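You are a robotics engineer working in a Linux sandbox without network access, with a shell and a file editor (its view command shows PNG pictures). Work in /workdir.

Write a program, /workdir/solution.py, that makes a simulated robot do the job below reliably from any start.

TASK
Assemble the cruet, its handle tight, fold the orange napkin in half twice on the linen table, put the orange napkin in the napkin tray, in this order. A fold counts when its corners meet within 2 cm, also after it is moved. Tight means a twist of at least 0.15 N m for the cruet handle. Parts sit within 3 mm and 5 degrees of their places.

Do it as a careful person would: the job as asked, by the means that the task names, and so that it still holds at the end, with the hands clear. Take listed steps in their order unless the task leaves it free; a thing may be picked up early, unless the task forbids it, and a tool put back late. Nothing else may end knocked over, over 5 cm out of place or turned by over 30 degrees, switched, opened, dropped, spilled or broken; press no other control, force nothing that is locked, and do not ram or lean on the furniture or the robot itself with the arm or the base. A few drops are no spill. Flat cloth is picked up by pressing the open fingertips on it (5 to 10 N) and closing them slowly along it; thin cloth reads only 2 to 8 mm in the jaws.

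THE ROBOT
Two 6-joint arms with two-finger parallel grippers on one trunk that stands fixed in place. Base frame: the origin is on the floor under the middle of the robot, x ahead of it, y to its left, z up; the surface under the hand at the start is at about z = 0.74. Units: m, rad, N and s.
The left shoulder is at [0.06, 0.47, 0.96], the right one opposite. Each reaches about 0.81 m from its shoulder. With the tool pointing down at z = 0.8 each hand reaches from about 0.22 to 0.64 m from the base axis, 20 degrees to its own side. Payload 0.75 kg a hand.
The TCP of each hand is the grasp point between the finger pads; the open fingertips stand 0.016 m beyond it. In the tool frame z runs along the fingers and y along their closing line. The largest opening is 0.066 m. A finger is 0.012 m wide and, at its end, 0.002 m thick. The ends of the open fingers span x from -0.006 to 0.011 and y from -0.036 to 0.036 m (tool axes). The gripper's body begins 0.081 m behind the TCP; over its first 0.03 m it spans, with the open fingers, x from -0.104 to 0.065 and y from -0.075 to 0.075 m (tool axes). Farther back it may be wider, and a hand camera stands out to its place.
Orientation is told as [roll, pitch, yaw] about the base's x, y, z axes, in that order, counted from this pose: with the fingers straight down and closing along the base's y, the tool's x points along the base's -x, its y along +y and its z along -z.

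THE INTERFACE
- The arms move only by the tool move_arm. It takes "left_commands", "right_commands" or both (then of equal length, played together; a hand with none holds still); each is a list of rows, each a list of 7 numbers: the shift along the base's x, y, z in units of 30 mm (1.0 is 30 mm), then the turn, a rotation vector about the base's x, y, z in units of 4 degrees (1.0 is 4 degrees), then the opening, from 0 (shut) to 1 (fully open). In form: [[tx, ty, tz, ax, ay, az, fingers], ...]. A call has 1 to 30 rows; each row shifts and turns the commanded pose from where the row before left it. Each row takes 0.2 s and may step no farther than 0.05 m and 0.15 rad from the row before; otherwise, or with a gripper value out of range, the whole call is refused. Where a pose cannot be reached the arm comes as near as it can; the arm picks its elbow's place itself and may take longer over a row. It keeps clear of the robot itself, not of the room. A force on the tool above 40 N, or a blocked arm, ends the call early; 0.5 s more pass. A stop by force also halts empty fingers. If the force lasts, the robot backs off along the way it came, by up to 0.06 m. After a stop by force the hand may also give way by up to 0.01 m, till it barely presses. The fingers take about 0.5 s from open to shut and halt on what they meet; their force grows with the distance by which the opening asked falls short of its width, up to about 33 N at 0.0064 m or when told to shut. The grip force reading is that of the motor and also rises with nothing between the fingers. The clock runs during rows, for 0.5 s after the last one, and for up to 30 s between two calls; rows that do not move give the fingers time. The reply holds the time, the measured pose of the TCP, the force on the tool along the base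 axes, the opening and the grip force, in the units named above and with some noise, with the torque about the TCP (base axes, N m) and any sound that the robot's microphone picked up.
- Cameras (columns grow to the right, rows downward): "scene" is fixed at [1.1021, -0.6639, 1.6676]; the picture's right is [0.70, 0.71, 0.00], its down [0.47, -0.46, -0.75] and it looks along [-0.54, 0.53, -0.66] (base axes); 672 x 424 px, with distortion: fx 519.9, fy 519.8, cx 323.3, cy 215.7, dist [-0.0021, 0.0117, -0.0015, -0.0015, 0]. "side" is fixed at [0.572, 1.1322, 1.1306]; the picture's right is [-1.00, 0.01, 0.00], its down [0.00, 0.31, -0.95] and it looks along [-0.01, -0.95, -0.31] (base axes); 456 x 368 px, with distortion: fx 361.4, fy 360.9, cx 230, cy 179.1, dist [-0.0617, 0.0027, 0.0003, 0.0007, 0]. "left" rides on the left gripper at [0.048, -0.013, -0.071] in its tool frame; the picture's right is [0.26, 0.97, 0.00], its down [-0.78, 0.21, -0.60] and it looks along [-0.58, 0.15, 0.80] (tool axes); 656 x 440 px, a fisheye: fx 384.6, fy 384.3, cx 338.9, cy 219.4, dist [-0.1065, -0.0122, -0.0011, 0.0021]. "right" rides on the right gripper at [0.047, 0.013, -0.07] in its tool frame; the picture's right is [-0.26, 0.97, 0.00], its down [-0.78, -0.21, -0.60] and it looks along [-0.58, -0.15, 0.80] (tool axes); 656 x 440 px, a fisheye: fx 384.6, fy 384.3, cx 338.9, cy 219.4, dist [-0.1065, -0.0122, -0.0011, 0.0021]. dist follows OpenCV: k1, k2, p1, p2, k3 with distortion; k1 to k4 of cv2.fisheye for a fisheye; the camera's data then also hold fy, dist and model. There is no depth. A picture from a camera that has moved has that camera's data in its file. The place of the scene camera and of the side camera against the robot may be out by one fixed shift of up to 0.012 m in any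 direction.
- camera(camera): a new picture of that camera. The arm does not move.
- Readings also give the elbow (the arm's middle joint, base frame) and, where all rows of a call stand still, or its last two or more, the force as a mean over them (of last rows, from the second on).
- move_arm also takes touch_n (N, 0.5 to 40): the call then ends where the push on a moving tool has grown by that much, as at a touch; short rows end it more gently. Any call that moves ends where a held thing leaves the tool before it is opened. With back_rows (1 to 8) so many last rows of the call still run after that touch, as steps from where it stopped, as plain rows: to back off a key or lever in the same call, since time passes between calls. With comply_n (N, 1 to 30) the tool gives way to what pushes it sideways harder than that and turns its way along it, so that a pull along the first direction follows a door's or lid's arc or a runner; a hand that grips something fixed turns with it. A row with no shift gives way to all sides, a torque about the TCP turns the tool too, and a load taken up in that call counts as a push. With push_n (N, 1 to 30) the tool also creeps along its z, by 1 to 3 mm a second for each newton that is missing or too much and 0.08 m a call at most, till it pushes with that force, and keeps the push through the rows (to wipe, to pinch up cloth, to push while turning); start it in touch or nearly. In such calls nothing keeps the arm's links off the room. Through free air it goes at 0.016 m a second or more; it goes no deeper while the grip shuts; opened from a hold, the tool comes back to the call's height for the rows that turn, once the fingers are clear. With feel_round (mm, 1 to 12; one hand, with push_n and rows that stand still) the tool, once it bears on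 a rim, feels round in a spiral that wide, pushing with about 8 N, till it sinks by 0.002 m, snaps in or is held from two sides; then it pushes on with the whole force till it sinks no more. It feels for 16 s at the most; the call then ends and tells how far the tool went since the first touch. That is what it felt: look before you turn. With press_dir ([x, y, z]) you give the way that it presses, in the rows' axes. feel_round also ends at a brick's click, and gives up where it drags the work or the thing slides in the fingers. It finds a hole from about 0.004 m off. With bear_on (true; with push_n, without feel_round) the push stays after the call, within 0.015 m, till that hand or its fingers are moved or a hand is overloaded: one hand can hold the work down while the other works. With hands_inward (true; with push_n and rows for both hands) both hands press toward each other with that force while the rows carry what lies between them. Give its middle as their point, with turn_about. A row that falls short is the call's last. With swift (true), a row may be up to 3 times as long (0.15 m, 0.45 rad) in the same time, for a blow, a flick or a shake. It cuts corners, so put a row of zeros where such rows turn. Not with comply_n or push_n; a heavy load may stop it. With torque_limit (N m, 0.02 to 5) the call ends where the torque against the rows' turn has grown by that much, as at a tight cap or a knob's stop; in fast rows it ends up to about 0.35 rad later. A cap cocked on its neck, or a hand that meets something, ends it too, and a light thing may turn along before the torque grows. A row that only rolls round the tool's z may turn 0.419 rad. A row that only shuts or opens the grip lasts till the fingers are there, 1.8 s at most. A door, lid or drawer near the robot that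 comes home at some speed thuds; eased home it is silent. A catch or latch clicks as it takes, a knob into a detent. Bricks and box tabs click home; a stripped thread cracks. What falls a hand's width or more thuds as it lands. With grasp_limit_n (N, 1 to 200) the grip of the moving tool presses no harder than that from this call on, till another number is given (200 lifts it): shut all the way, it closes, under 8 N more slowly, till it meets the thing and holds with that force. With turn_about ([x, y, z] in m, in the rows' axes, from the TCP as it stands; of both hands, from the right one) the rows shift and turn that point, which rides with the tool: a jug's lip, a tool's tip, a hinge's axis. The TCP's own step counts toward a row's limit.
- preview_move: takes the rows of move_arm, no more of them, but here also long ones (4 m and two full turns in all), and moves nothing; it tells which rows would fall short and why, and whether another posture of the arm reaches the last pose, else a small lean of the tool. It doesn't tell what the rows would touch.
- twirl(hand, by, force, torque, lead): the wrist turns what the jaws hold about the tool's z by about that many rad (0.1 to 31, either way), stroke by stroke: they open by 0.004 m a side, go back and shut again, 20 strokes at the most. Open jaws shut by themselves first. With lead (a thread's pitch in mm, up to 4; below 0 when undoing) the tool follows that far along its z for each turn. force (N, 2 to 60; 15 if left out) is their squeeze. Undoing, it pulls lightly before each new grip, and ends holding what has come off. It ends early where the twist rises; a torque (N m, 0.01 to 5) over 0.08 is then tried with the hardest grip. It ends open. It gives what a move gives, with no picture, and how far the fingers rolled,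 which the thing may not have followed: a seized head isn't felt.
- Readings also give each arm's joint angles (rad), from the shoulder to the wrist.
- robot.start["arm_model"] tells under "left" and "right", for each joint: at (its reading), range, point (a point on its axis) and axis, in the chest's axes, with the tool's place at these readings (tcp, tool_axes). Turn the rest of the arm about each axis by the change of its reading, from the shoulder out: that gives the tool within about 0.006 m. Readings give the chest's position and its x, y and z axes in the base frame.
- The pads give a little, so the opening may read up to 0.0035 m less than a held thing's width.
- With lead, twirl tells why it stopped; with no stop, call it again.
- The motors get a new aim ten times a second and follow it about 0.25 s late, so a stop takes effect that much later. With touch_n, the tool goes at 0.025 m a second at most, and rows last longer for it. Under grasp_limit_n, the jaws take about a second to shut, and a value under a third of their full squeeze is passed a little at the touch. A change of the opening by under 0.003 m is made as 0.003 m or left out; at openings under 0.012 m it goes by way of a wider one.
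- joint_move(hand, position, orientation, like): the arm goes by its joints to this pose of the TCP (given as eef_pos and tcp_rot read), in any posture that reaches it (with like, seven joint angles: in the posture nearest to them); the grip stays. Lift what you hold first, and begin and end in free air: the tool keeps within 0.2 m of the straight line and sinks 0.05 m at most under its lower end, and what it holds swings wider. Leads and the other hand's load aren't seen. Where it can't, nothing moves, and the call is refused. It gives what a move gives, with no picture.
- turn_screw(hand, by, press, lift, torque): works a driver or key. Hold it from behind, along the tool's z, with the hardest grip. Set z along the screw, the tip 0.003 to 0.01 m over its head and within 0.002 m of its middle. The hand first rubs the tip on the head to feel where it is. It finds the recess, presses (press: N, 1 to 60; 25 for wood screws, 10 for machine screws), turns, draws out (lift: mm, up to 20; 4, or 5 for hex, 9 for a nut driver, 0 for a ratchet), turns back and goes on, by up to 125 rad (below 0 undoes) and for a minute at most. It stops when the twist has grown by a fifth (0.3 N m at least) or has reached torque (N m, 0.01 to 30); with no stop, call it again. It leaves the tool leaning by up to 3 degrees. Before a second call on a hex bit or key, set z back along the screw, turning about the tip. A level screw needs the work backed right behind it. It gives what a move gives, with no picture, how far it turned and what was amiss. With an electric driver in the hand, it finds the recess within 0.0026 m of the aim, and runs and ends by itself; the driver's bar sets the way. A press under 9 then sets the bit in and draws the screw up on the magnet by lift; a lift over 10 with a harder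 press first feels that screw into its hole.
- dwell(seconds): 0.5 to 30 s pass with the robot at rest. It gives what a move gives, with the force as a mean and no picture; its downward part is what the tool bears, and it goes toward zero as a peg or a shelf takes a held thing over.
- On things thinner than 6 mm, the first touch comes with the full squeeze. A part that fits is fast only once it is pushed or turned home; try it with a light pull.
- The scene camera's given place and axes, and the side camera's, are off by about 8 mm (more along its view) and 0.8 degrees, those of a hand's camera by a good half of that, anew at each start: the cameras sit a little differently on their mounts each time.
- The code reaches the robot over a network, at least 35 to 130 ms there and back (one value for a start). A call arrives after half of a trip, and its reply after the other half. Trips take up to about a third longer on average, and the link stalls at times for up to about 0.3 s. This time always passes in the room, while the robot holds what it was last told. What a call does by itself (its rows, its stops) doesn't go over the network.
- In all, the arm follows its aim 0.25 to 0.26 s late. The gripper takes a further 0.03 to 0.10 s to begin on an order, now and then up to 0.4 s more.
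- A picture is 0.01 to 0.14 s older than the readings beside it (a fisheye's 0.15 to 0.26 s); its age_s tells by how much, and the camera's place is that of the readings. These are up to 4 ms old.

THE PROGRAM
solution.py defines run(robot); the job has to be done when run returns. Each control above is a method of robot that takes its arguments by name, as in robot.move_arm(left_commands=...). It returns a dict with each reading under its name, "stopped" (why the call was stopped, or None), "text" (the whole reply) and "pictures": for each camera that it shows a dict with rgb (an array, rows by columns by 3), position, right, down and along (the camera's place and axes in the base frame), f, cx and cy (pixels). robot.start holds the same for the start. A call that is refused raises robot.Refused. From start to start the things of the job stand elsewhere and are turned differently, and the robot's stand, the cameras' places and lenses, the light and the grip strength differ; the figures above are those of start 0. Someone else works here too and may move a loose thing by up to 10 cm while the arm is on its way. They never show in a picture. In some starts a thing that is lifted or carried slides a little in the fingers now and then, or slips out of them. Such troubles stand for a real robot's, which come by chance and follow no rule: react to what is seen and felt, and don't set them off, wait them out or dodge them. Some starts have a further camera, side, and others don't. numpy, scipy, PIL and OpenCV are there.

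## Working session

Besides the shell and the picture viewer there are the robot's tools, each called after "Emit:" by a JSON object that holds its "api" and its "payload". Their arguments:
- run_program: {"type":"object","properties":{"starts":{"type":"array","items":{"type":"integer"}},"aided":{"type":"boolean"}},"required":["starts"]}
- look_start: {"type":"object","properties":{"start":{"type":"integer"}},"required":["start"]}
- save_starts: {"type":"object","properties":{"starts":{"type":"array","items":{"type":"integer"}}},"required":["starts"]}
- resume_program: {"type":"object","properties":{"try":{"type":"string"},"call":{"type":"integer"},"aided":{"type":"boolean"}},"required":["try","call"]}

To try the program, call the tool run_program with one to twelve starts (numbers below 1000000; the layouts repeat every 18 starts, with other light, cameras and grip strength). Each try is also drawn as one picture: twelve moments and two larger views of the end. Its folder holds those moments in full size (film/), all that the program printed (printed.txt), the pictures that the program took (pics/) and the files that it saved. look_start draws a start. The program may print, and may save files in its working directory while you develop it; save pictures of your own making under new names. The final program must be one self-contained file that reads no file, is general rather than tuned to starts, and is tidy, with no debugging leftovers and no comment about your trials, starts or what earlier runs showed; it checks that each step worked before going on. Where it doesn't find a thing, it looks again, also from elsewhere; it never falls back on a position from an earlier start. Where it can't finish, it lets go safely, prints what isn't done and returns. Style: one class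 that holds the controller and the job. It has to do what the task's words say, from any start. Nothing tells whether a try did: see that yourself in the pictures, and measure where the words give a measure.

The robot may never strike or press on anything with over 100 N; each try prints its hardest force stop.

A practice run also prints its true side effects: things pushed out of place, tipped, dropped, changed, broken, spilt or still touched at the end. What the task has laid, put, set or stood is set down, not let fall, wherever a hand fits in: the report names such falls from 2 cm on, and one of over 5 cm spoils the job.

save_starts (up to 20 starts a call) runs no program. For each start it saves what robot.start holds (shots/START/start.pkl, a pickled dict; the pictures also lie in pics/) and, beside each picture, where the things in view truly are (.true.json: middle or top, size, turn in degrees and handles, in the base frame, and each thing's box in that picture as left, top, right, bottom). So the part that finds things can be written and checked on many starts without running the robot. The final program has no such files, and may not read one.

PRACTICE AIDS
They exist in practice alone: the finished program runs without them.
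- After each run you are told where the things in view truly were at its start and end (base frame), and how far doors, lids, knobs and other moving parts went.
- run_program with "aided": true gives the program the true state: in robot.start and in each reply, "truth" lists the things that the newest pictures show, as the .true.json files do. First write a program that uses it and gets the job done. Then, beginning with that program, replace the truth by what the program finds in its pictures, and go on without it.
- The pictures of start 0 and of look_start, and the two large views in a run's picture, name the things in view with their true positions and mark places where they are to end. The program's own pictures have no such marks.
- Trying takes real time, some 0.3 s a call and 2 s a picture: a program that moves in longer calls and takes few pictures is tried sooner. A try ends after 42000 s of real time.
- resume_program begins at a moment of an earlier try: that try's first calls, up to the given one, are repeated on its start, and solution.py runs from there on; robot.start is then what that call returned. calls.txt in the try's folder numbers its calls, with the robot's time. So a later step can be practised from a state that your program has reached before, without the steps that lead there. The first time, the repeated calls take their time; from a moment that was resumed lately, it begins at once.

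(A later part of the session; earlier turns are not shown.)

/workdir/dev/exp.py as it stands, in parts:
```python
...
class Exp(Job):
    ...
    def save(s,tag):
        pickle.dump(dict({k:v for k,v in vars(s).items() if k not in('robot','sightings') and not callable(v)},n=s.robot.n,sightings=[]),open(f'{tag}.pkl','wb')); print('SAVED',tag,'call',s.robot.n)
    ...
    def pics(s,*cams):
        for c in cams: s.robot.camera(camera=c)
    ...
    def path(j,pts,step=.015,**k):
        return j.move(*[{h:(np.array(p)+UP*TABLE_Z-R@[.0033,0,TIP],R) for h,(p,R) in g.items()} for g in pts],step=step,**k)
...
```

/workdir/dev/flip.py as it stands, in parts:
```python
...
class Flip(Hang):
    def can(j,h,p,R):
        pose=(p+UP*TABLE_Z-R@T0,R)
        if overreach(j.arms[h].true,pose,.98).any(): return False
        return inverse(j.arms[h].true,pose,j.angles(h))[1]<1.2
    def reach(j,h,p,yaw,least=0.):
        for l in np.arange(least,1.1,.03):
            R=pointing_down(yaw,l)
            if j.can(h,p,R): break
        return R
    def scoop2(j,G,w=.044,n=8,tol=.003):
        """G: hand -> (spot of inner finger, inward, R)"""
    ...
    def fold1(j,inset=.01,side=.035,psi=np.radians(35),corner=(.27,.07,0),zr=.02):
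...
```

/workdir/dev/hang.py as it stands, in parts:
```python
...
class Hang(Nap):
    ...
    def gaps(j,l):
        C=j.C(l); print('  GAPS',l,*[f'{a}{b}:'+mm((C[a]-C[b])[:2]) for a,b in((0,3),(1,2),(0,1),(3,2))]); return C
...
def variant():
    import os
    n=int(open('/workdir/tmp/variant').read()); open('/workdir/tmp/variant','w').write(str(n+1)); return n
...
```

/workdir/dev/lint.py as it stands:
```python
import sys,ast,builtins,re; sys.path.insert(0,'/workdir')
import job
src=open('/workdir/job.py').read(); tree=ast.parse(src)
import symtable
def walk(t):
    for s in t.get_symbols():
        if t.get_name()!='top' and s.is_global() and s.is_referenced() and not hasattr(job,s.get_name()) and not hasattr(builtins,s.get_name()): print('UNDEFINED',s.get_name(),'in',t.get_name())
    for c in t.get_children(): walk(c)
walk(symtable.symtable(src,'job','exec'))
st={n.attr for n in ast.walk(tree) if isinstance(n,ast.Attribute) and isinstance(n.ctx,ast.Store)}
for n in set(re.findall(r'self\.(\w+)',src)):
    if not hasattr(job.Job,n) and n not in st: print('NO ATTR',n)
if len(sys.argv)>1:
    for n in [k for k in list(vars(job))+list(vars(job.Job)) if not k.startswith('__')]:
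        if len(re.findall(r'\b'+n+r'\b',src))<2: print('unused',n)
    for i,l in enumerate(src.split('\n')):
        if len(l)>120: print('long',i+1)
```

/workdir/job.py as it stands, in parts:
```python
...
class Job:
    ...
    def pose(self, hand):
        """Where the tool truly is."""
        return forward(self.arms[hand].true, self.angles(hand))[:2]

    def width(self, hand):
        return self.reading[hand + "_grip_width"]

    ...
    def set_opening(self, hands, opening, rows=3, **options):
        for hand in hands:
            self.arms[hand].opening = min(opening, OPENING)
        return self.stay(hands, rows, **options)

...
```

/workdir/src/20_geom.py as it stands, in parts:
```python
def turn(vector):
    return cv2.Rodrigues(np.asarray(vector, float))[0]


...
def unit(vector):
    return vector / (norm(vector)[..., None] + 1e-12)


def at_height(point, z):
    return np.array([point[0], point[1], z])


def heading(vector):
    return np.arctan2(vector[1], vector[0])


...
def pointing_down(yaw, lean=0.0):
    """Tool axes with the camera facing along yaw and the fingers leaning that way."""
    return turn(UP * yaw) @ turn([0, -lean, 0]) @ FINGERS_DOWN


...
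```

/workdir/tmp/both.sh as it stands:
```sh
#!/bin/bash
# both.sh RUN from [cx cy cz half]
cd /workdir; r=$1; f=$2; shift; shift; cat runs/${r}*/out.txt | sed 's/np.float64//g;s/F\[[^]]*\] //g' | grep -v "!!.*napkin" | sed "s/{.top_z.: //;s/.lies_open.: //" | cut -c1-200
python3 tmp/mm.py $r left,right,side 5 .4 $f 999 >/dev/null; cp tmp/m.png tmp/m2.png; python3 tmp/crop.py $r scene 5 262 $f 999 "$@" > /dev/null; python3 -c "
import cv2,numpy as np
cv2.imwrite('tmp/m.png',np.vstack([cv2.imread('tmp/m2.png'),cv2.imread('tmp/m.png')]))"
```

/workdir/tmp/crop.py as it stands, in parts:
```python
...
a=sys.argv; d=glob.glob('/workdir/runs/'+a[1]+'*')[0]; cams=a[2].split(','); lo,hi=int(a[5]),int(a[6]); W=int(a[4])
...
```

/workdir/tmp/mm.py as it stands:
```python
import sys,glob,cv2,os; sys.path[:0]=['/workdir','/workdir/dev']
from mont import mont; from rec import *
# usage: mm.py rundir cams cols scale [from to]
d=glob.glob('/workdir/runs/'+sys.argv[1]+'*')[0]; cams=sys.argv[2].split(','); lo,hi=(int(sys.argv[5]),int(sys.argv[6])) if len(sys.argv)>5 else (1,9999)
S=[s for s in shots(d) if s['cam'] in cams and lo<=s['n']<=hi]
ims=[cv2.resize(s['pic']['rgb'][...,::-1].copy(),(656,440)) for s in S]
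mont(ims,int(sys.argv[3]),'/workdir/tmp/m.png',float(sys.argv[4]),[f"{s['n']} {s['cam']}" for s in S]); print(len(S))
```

View /workdir/tmp/m.png

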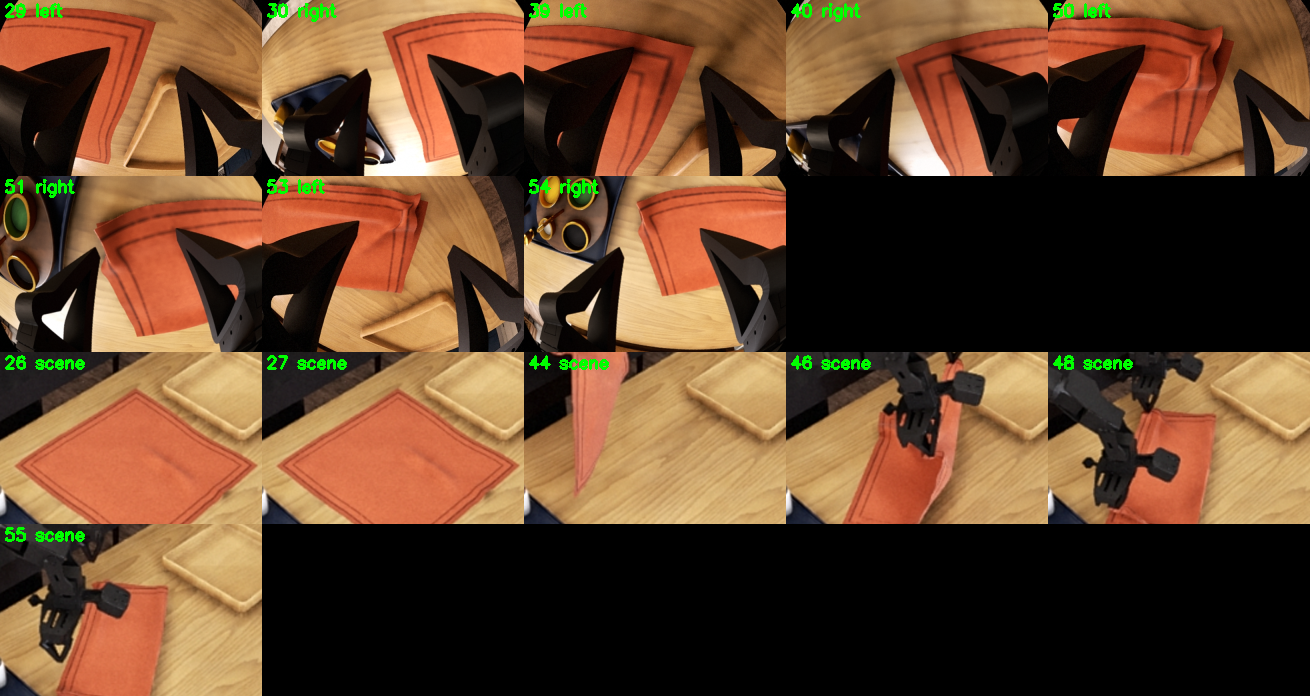

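```bash
cd /workdir
cat >> dev/flip.py <<'EOF'
    def grip(j,across,inset=.014,width=.17):
        C=j.C(); u=unit(C[2]-C[3]); v=np.cross(UP,u); j.u,j.v,j.across=u,v,across; f=C[3]+v*width
        tilt=lambda i:turn(np.cross(i,UP)*.04)
        if across:
            c=v*max(C[0]@v,C[3]@v)+u*min(C[0]@u,C[3]@u); j.side=.018
            G=dict(right=(c+v*.018+u*.036,u,tilt(u)@pointing_down(heading(v),.2)),left=(f-v*.018+u*.036,u,tilt(u)@pointing_down(heading(v),-.3)))
        else:
            c=v*min(C[0]@v,C[3]@v)+u*max(C[0]@u,C[3]@u); j.side=.036
            G=dict(right=(c+u*inset+v*.036,v,tilt(v)@j.reach('right',c,heading(-u),.1)),left=(f+u*inset-v*.03,-v,tilt(-v)@pointing_down(heading(u),.55)))
        j.scoop2(G); j.G=G
        j.path([{h:(j.tip(h)+UP*.05+u*.01,G[h][2]) for h in HANDS}],.012); j.pics(*HANDS); j.gaps('lift'); j.save('held')
    def pair(j):
        u,v=j.u,j.v; c=(j.tip('left')+j.tip('right'))/2; d=(j.tip('left')-j.tip('right'))/2*[1,1,0]
        def at(c,z,b,back=.6):
            g={}
            for h in HANDS:
                p=at_height(c+SIDE[h]*d,z); R0=j.G[h][2]; l0=np.arcsin(R0[:,2]@u)
                g[h]=p,next((R for R in (turn(-v*(l-l0))@R0 for l in sorted(np.arange(-.8,.8,.03),key=lambda l:abs(l-l0*(1-b)+back*b))) if j.can(h,p,R)),R0)
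            return g
        return c,d,at
    def finish(j,at,e,b):
        print('  w',j.width('left'),j.width('right'),'leans',[round(np.arcsin(j.pose(h)[1][:,2]@j.u),2) for h in HANDS],*[mm(j.tip(h)) for h in HANDS]); j.pics(*HANDS); j.gaps('down'); j.save('down')
        j.set_opening(HANDS,.06); j.pics(*HANDS)
        j.path([at(e,.1,b)],.02); j.pics(*HANDS); j.away(); j.gaps('fold2'); j.save('fold2')
    def flip(j,zr=.04,short=.01,top=.215):
        u,v=j.u,j.v; c,d,at=j.pair()
        j.path([at(c+u*.02,.12,0),at(c,top,.3)],.015); C=j.gaps('top')
        e=u*((C[2]+C[1])@u/2-short)+v*(C[2]@v+j.side)+d
        j.path([at(e-u*k,z,b) for k,z,b in((.11,.15,.6),(.05,max(.1,zr),1),(0,zr,1))],.015); j.finish(at,e,1)
    def slay(j,zr=.02):
        u,v=j.u,j.v; c,d,at=j.pair()
        j.path([at(c+u*.02,.12,0),at(c+u*.02,.36,0)],.015); C=j.gaps('hang'); j.pics('side')
        j.path([at(c+u*x,z,0) for x,z in((.02,.315),(.06,.27),(.18,.175))],.015); C=j.gaps('laid')
        e=u*((C[2]+C[1])@u/2+(.036 if j.across else .018))+v*(C[2]@v+j.side)+d
        j.path([at(e+u*b,z,0) for b,z in((.1,.14),(.05,.1),(.005,zr))],.015); j.finish(at,e,0)
    def away(j): j.path([{h:(np.array([.28,.28*SIDE[h],.22]),pointing_down(-.5*SIDE[h])) for h in HANDS}],.04)
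EOF
echo 0 > tmp/variant
cat > solution.py <<'EOF'
import sys; sys.path[:0]=['/workdir/dev']
from flip import *
def run(robot):
    j=Flip(robot,'037_start0/fold1'); n=variant(); j.grip(n%2)
    j.flip(short=(.01,.03)[n%2]) if n<2 else j.slay()
EOF
cat > tmp/o.sh <<'EOF'
#!/bin/bash
cd /workdir; for r in "$@"; do echo "== $r"; cat runs/${r}*/out.txt | sed 's/np.float64//g;s/F\[[^]]*\] //g;s/\.0\b//g' | grep -v "!!.*napkin" | sed "s/{.top_z.: //;s/.lies_open.: //;s/ hand out of reach, approached as far as the arm can//" | cut -c1-170; done
EOF
chmod +x tmp/o.sh; cat tmp/crop.py
```

```text
import sys,glob,cv2,os; sys.path[:0]=['/workdir','/workdir/dev']
from off import *
# usage: crop.py rundir cams cols size from to [cx cy cz half]
a=sys.argv; d=glob.glob('/workdir/runs/'+a[1]+'*')[0]; cams=a[2].split(','); lo,hi=int(a[5]),int(a[6]); W=int(a[4])
c=np.array([float(x) for x in a[7:10]]) if len(a)>7 else np.array([.43,0,.79]); half=float(a[10]) if len(a)>10 else .26
S=[s for s in shots(d) if s['cam'] in cams and lo<=s['n']<=hi]; ims=[]
for s in S:
    p=s['pic']; A=np.array([p['right'],p['down'],p['along']]); q=A@(c-p['position']); u=q[:2]/q[2]*p['f']+[p['cx'],p['cy']]; k=W/2/(half/q[2]*p['f'])
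    ims.append(cv2.warpAffine(p['rgb'][...,::-1].copy(),np.array([[k,0,W/2-k*u[0]],[0,k,W*.33-k*u[1]]]),(W,int(W*.66)),flags=cv2.INTER_CUBIC))
mont(ims,int(a[3]),'/workdir/tmp/m.png',1,[f"{s['n']} {s['cam']}" for s in S]); print(len(S))
```

Emit:
{"api": "resume_program", "payload": {"try": "037_start0", "call": 55, "aided": true}}

```text
start 0: the program ran to its end; ended at 107 s after 33 calls; force stops 0; side effects: none; picture: runs/038_start0/film.png
truly, at the start (base frame, m): salt pot middle [0.355, -0.272, 0.775], turned -90.0 degrees; pepper pot middle [0.355, -0.342, 0.775], turned -90.0 degrees; oregano pot middle [0.433, -0.45, 0.775], turned -90.0 degrees; mustard pot middle [0.352, -0.418, 0.775], turned -90.0 degrees; cruet column middle [0.5, -0.45, 0.771], turned -90.0 degrees; cruet handle middle [0.55, -0.42, 0.764], turned -90.0 degrees; orange napkin middle [0.452, 0.001, 0.741], its own corners [[0.273, 0.178, 0.741], [0.278, -0.178, 0.741], [0.629, -0.172, 0.741], [0.625, 0.174, 0.741]], 98% lying open; linen table top [0.545, -0.02, 0.74], turned -90.0 degrees; napkin tray top [0.445, 0.32, 0.745], turned -90.0 degrees; cruet tray middle [0.445, -0.36, 0.746], turned -90.0 degrees; cruet stand middle [0.489, -0.324, 0.783], turned -90.0 degrees; napkin tray middle [0.445, 0.32, 0.755], turned -90.0 degrees
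truly, at the end (base frame, m): salt pot middle [0.355, -0.272, 0.775], turned -90.0 degrees; pepper pot middle [0.355, -0.342, 0.775], turned -90.0 degrees; oregano pot middle [0.433, -0.45, 0.775], turned -90.0 degrees; mustard pot middle [0.352, -0.418, 0.775], turned -90.0 degrees; cruet column middle [0.5, -0.45, 0.771], turned -90.0 degrees; cruet handle middle [0.55, -0.42, 0.764], turned -90.0 degrees; orange napkin middle [0.412, -0.059, 0.747], its own corners [[0.438, -0.187, 0.741], [0.326, -0.156, 0.741], [0.46, -0.217, 0.741], [0.269, 0.078, 0.745]], 37% lying open; linen table top [0.545, -0.02, 0.74], turned -90.0 degrees; napkin tray top [0.445, 0.32, 0.745], turned -90.0 degrees; napkin tray middle [0.445, 0.32, 0.755], turned -90.0 degrees; cruet tray middle [0.445, -0.36, 0.746], turned -90.0 degrees; cruet stand middle [0.489, -0.324, 0.783], turned -90.0 degrees
```

Emit:
{"api": "resume_program", "payload": {"try": "037_start0", "call": 55, "aided": true}}

```text
start 0: the program ran to its end; ended at 108 s after 36 calls; force stops 0; side effects: none; picture: runs/039_start0/film.png
truly, at the start (base frame, m): salt pot middle [0.355, -0.272, 0.775], turned -90.0 degrees; pepper pot middle [0.355, -0.342, 0.775], turned -90.0 degrees; oregano pot middle [0.433, -0.45, 0.775], turned -90.0 degrees; mustard pot middle [0.352, -0.418, 0.775], turned -90.0 degrees; cruet column middle [0.5, -0.45, 0.771], turned -90.0 degrees; cruet handle middle [0.55, -0.42, 0.764], turned -90.0 degrees; orange napkin middle [0.452, 0.001, 0.741], its own corners [[0.273, 0.178, 0.741], [0.278, -0.178, 0.741], [0.629, -0.172, 0.741], [0.625, 0.174, 0.741]], 98% lying open; linen table top [0.545, -0.02, 0.74], turned -90.0 degrees; napkin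 tray top [0.445, 0.32, 0.745], turned -90.0 degrees; cruet tray middle [0.445, -0.36, 0.746], turned -90.0 degrees; cruet stand middle [0.489, -0.324, 0.783], turned -90.0 degrees; napkin tray middle [0.445, 0.32, 0.755], turned -90.0 degrees
truly, at the end (base frame, m): salt pot middle [0.355, -0.272, 0.775], turned -90.0 degrees; pepper pot middle [0.355, -0.342, 0.775], turned -90.0 degrees; oregano pot middle [0.433, -0.45, 0.775], turned -90.0 degrees; mustard pot middle [0.352, -0.418, 0.775], turned -90.0 degrees; cruet column middle [0.5, -0.45, 0.771], turned -90.0 degrees; cruet handle middle [0.55, -0.42, 0.764], turned -90.0 degrees; orange napkin middle [0.398, -0.053, 0.747], its own corners [[0.408, -0.182, 0.742], [0.387, -0.161, 0.743], [0.396, -0.162, 0.741], [0.4, -0.142, 0.764]], 25% lying open; linen table top [0.545, -0.02, 0.74], turned -90.0 degrees; napkin tray top [0.445, 0.32, 0.745], turned -90.0 degrees; cruet tray middle [0.445, -0.36, 0.746], turned -90.0 degrees; napkin tray middle [0.445, 0.32, 0.755], turned -90.0 degrees; cruet stand middle [0.489, -0.324, 0.783], turned -90.0 degrees
```

```bash
cd /workdir; tmp/o.sh 038 039 | grep -v GAPS; tmp/both.sh 038_start0 55 >/dev/null; cp tmp/m.png tmp/a.png;  tmp/both.sh 039_start0 55 >/dev/null; python3 -c "
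import cv2,numpy as np
cv2.imwrite('tmp/m.png',np.vstack([cv2.imread('tmp/a.png'),cv2.imread('tmp/m.png')]))"
```

```text
== 038
   napkin  [[265, 45, 1], [458, -212, 2], [457, -217, 1], [265, 60, 1]] 0.76, 0.49}
  at right (-4.1 5.9 1.7)
  at left (3.7 -7.7 2.4)
  at right (6.2 -4.4 2.1)
  at left (4.9 1.2 2.4)
  at right (-1.3 0 1.8)
  at left (0.2 1 2.5)
  shut (-9 4.2 3.1) w0.0074 (13.6 0.3 3.6) w0
   napkin lift [[296, 59, 77], [458, -212, 2], [458, -217, 1], [271, 77, 1]] 0.817, 0.48}
SAVED held call 74
   napkin top [[308, 58, 242], [327, -158, 1], [459, -217, 1], [265, 76, 1]] 0.982, 0.39}
  w 0 0.0018 leans [(0.63), (-0.59)] (524.3 -72.9 35.4) (451.1 -137.6 39)
   napkin down [[451, -139, 63], [326, -156, 1], [460, -217, 1], [269, 77, 6]] 0.803, 0.37}
SAVED down call 80
   napkin fold2 [[438, -187, 1], [326, -156, 1], [460, -217, 1], [269, 78, 5]] 0.778, 0.37}
SAVED fold2 call 88
== 039
   napkin  [[265, 45, 1], [458, -212, 2], [457, -217, 1], [265, 60, 1]] 0.76, 0.49}
  at right (-3.3 5.9 2.3)
  at left (-0.2 -3.1 1.8)
  at right (6.3 -3 3.3)
  at left (1.4 0.7 1.5)
  at right (-1.3 -3 2.3)
  at right (-1.8 1.9 2.5)
  shut (-10 16.1 2.7) w0.007 (2.7 3.9 0.6) w0
   napkin lift [[279, 22, 71], [450, -214, 1], [456, -217, 1], [292, 32, 46]] 0.813, 0.45}
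SAVED held call 77
   napkin top [[287, 7, 233], [389, -159, 1], [396, -162, 1], [298, 20, 208]] 0.975, 0.29}
  w 0 0.0021 leans [(0.53), (-0.56)] (510.9 -56.6 41.8) (393.2 -135.9 30.4)
   napkin down [[381, -163, 48], [389, -159, 1], [396, -162, 1], [387, -141, 29]] 0.792, 0.24}
SAVED down call 83
   napkin fold2 [[408, -182, 2], [387, -161, 3], [396, -162, 1], [400, -142, 24]] 0.78, 0.25}
SAVED fold2 call 91
```

View /workdir/tmp/m.png

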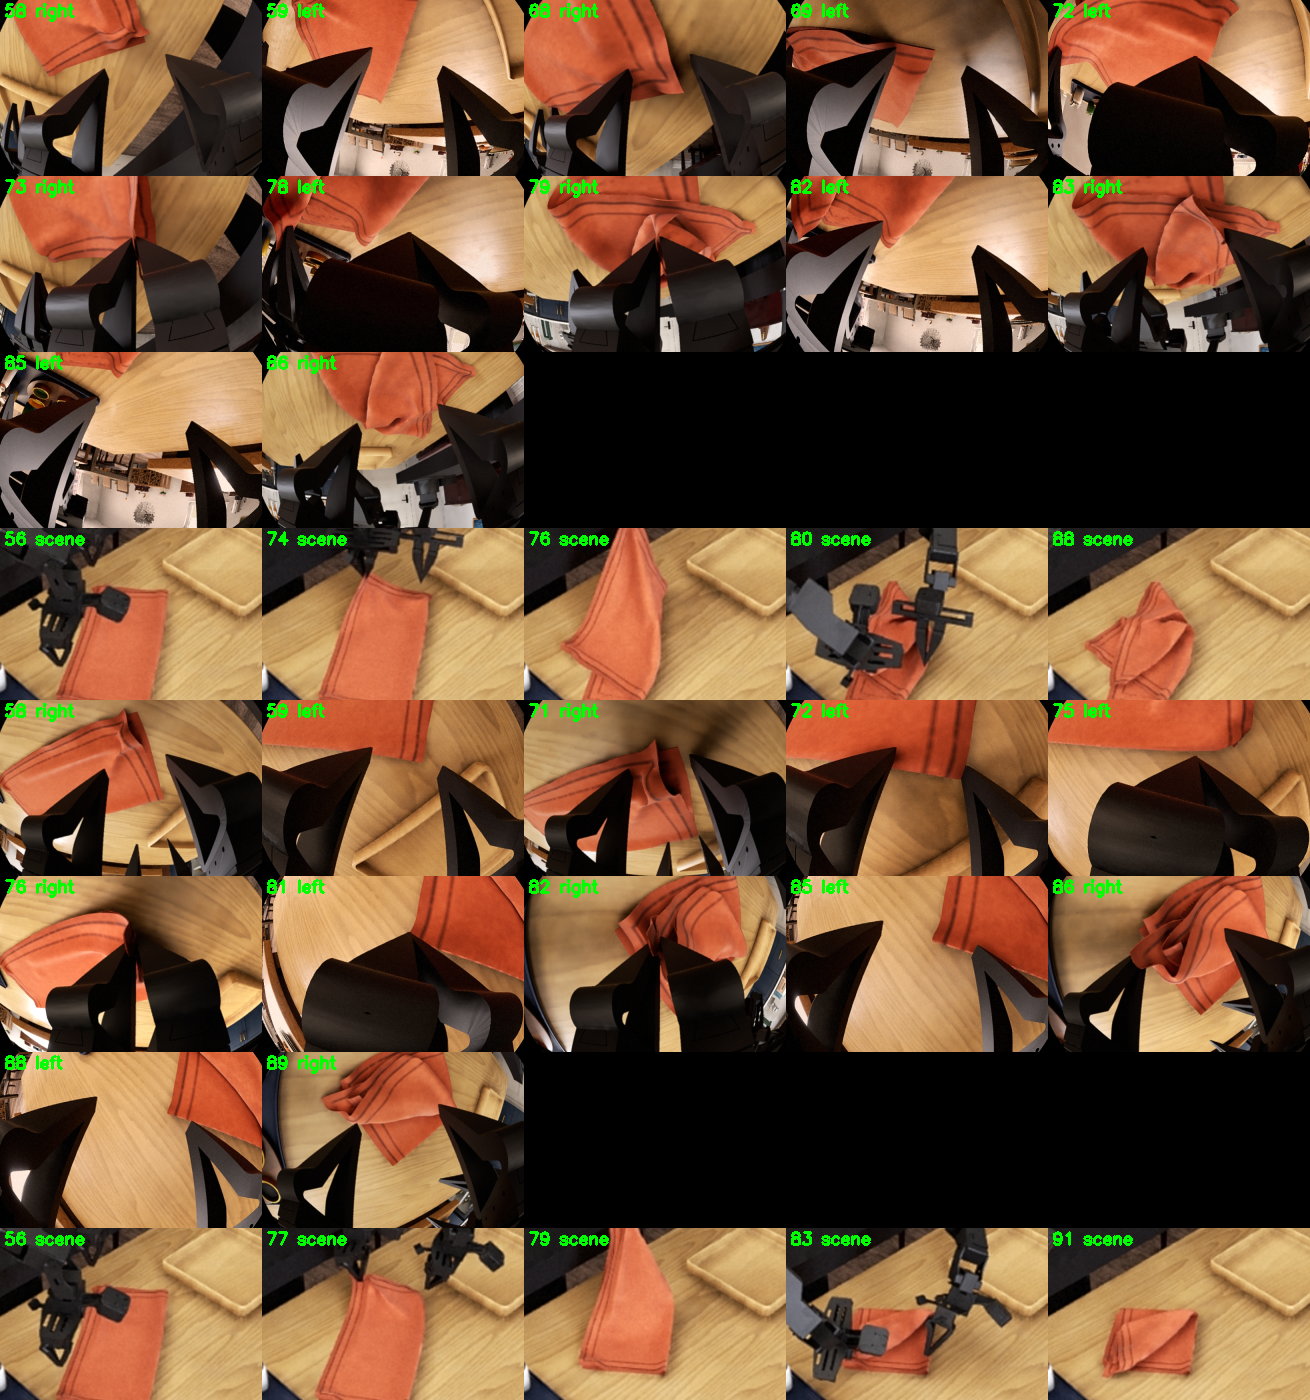

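```bash
cd /workdir
sed -n '/^def level_grid/,/^def unhidden/p;/^def cloth_votes/,$p' src/20_geom.py; cat src/60_napkin_see.py src/45_survey.py; cat build.sh
```

```text
def level_grid(centre, half, step):
    """Points of a level square, rows along x and columns along y."""
    ticks = np.arange(-half, half + step / 2, step)
    return np.stack(np.meshgrid(ticks, ticks, [0.0], indexing="ij"), -1)[:, :, 0] + centre


def unhidden(points, eye, solids):
def cloth_votes(view, grid):
    """For each point of a grid: 1 where the view shows orange cloth, -1 where it shows wood, else 0."""
    pixels = project(view, grid)
    rgb = sample(cv2.GaussianBlur(view.rgb, (0, 0), 0.8), pixels)
    hue, saturation, value = np.moveaxis(cv2.cvtColor(rgb / 255, cv2.COLOR_RGB2HSV), -1, 0)
    hue = (hue + 60) % 360 - 60
    exposure = rgb[..., 0] / max(222.0, np.percentile(view.rgb[..., 0], 99.5))
    limit = np.interp(exposure, [0.3, 0.55, 0.9, 0.96, 1.0], [20, 22.5, 27, 29.5, 35])
    cloth = (hue > 3) & (hue < limit) & (saturation > 0.42) & (value > 0.2)
    wood = (hue >= limit) & (hue < 70) & (value > 0.2)
    return (cloth.astype(np.float32) - wood) * (sample(view.free, pixels) > 0.99)


def largest_patch(mask):
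    """The largest connected patch of a mask, with its holes filled."""
    mask = cv2.morphologyEx(mask.astype(np.uint8), cv2.MORPH_CLOSE, np.ones((3, 3)))
    mask = cv2.morphologyEx(mask, cv2.MORPH_OPEN, np.ones((3, 3)))
    contours = cv2.findContours(mask, cv2.RETR_EXTERNAL, cv2.CHAIN_APPROX_NONE)[0]
    patch = np.zeros_like(mask)
    if contours:
        cv2.drawContours(patch, [max(contours, key=cv2.contourArea)], 0, 1, -1)
    return patch


def cloth_corner(view, near, inward, radius):
    """The cloth's corner within radius of near, where two edges leave in about the two inward directions, or None."""
    grid = level_grid(near, radius + 0.06, 0.001)
    patch = largest_patch(cloth_votes(view, grid) > 0)
    open_view = cv2.erode(sample(view.free, project(view, grid)), np.ones((7, 7)), borderValue=0) > 0.99
    rim = grid[(cv2.morphologyEx(patch, cv2.MORPH_GRADIENT, np.ones((3, 3))) > 0) & open_view][:, :2]
    close = rim[norm(rim - near[:2]) < radius]
    if len(close) < 20:
        return None
    ways = np.array(inward)[:, :2]
    corner = close[(close @ ways.sum(0)).argmin()]
    for band in (0.35, 0.15, 0.1):
        normals, levels = [], []
        for index, way in enumerate(ways):
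            along, across = (rim - corner) @ way, (rim - corner) @ [-way[1], way[0]]
            edge = rim[(along > 0.004) & (along < 0.06) & (np.abs(across) < 0.002 + band * along)]
            if len(edge) < 12:
                return None
            if np.ptp(edge @ way) > 0.025:
                line = np.linalg.svd(edge - edge.mean(0), full_matrices=False)[2][0]
                ways[index] = line * np.sign(line @ way)
            normals.append(np.array([-way[1], way[0]]))
            levels.append(normals[-1] @ edge.mean(0))
        if abs(ways[0] @ ways[1]) > 0.5:
            return None
        corner = np.linalg.solve(normals, levels)
    return at_height(corner, near[2])


def inward_ways(corners, index):
    return unit(corners[[index - 1, (index + 1) % 4]] - corners[index])


    # ---- Seeing the napkin ----

    def napkin_outline(self, views):
        """Area and corners (near left, near right, far right, far left) of the cloth in these views, or None."""
        grid = level_grid(np.array([0.5, 0.05, CLOTH_Z]), 0.45, 0.002)
        votes = sum(cloth_votes(view, grid) / norm(grid - view.place) ** 3 for view in views)
        points = grid[largest_patch(votes > 0) > 0]
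        if len(points) < 2000:
            return None
        yaw = np.radians((cv2.minAreaRect(np.float32(points[:, :2] * 1000))[2] + 45) % 90 - 45)
        diagonals = np.array([[-1, 1, 0], [-1, -1, 0], [1, -1, 0], [1, 1, 0]]) @ turn(UP * yaw).T
        return Record(area=len(points) * 0.002 ** 2, corners=points[(points @ diagonals.T).argmax(0)], points=points)

    def find_napkin(self):
        napkin = self.napkin_outline([self.look("scene")])
        if not napkin:
            raise Unfinished("the napkin is not to be seen")
        return napkin

    def find_stand(self, spread):
        """Look for the cruet stand from where the right hand is, then from above the right half of the table."""
        for spot in (None, (0.42, -0.35), (0.3, -0.25), (0.3, -0.5), (0.55, -0.45), (0.52, -0.2)):
            if spot:
                self.move({"right": (at_height(spot, TABLE_Z + 0.27), FINGERS_DOWN)}, step=0.04)
            view = self.look("right")
            fit = self.search_stand(view, view.place + 0.13 * bearing(heading(view.axes[:, 2])), spread)
            if fit.support > 0.6:
                return fit
        raise Unfinished("the cruet stand is not to be seen")

    def sight_marks(self, camera, stand, corners):
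        """Take a picture and note the napkin's corners and the stand's rings in it."""
        view, marks = self.look(camera), {}
        for index, corner in enumerate(corners):
            corner = cloth_corner(view, corner, inward_ways(corners, index), 0.07)
            if corner is not None:
                marks[index] = corner
        if norm(view.place - stand) < 0.33:
            fit = self.search_stand(view, stand, ROUGH)
            if fit.support > 0.6 and fit.count > 250:
                for name in POTS:
                    ray = fit.place + fit.axes @ at_height(PARTS[name].seat, RING_Z) - view.place
                    marks[name] = view.place + ray * (TRAY_Z + RING_Z - view.place[2]) / ray[2]
        self.note_marks(view, marks)

    def survey(self):
        """Look at the stand and the napkin from several sides, to learn where the hands and cameras truly are."""
        for hand in HANDS:
            self.reset_aim(hand)
        uncalibrated = set(HANDS)
        for _ in range(3):
            self.sightings, self.marks = [], {}
            stand, corners = self.find_stand(ROUGH).place, self.find_napkin().corners
            near, left, right = (corners[0] + corners[1]) / 2, (corners[0] + corners[3]) / 2, corners[1:3].mean(0)
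            self.sight_marks("scene", stand, corners)
            for stations in (((near, 0.23, 0.0, 0.02), (stand, 0.14, 0.0, 0.05)),
                             ((corners[0], 0.12, -0.8, 0.05), (stand, 0.14, -1.2, 0.05)),
                             ((left, 0.23, -1.57, 0.04), (stand, 0.14, 1.2, 0.05)),
                             ((corners[3], 0.12, -0.8, 0.08), (right, 0.23, 1.57, 0.04)),
                             ((left, 0.2, 0.0, 0.17), (corners[1], 0.16, 0.8, 0.05)),
                             ((corners[0], 0.25, -0.8, 0.02), (stand, 0.22, 0.2, 0.15))):
                self.move({hand: viewpoint(*station) for hand, station in zip(HANDS, stations)}, step=0.04)
                uncalibrated = {hand for hand in sorted(uncalibrated) if self.calibrate_camera(hand) < 0.85}
                for hand in HANDS:
                    self.sight_marks(hand, stand, corners)
            if self.calibrate_arms() > 0.9 and all(name in self.marks for name in POTS):
                return
        raise Unfinished("the cameras' views do not agree")

#!/bin/bash
cd /workdir; cat src/*.py > job.py; python3 -c "import ast;ast.parse(open('job.py').read())"
python3 dev/lint.py
```

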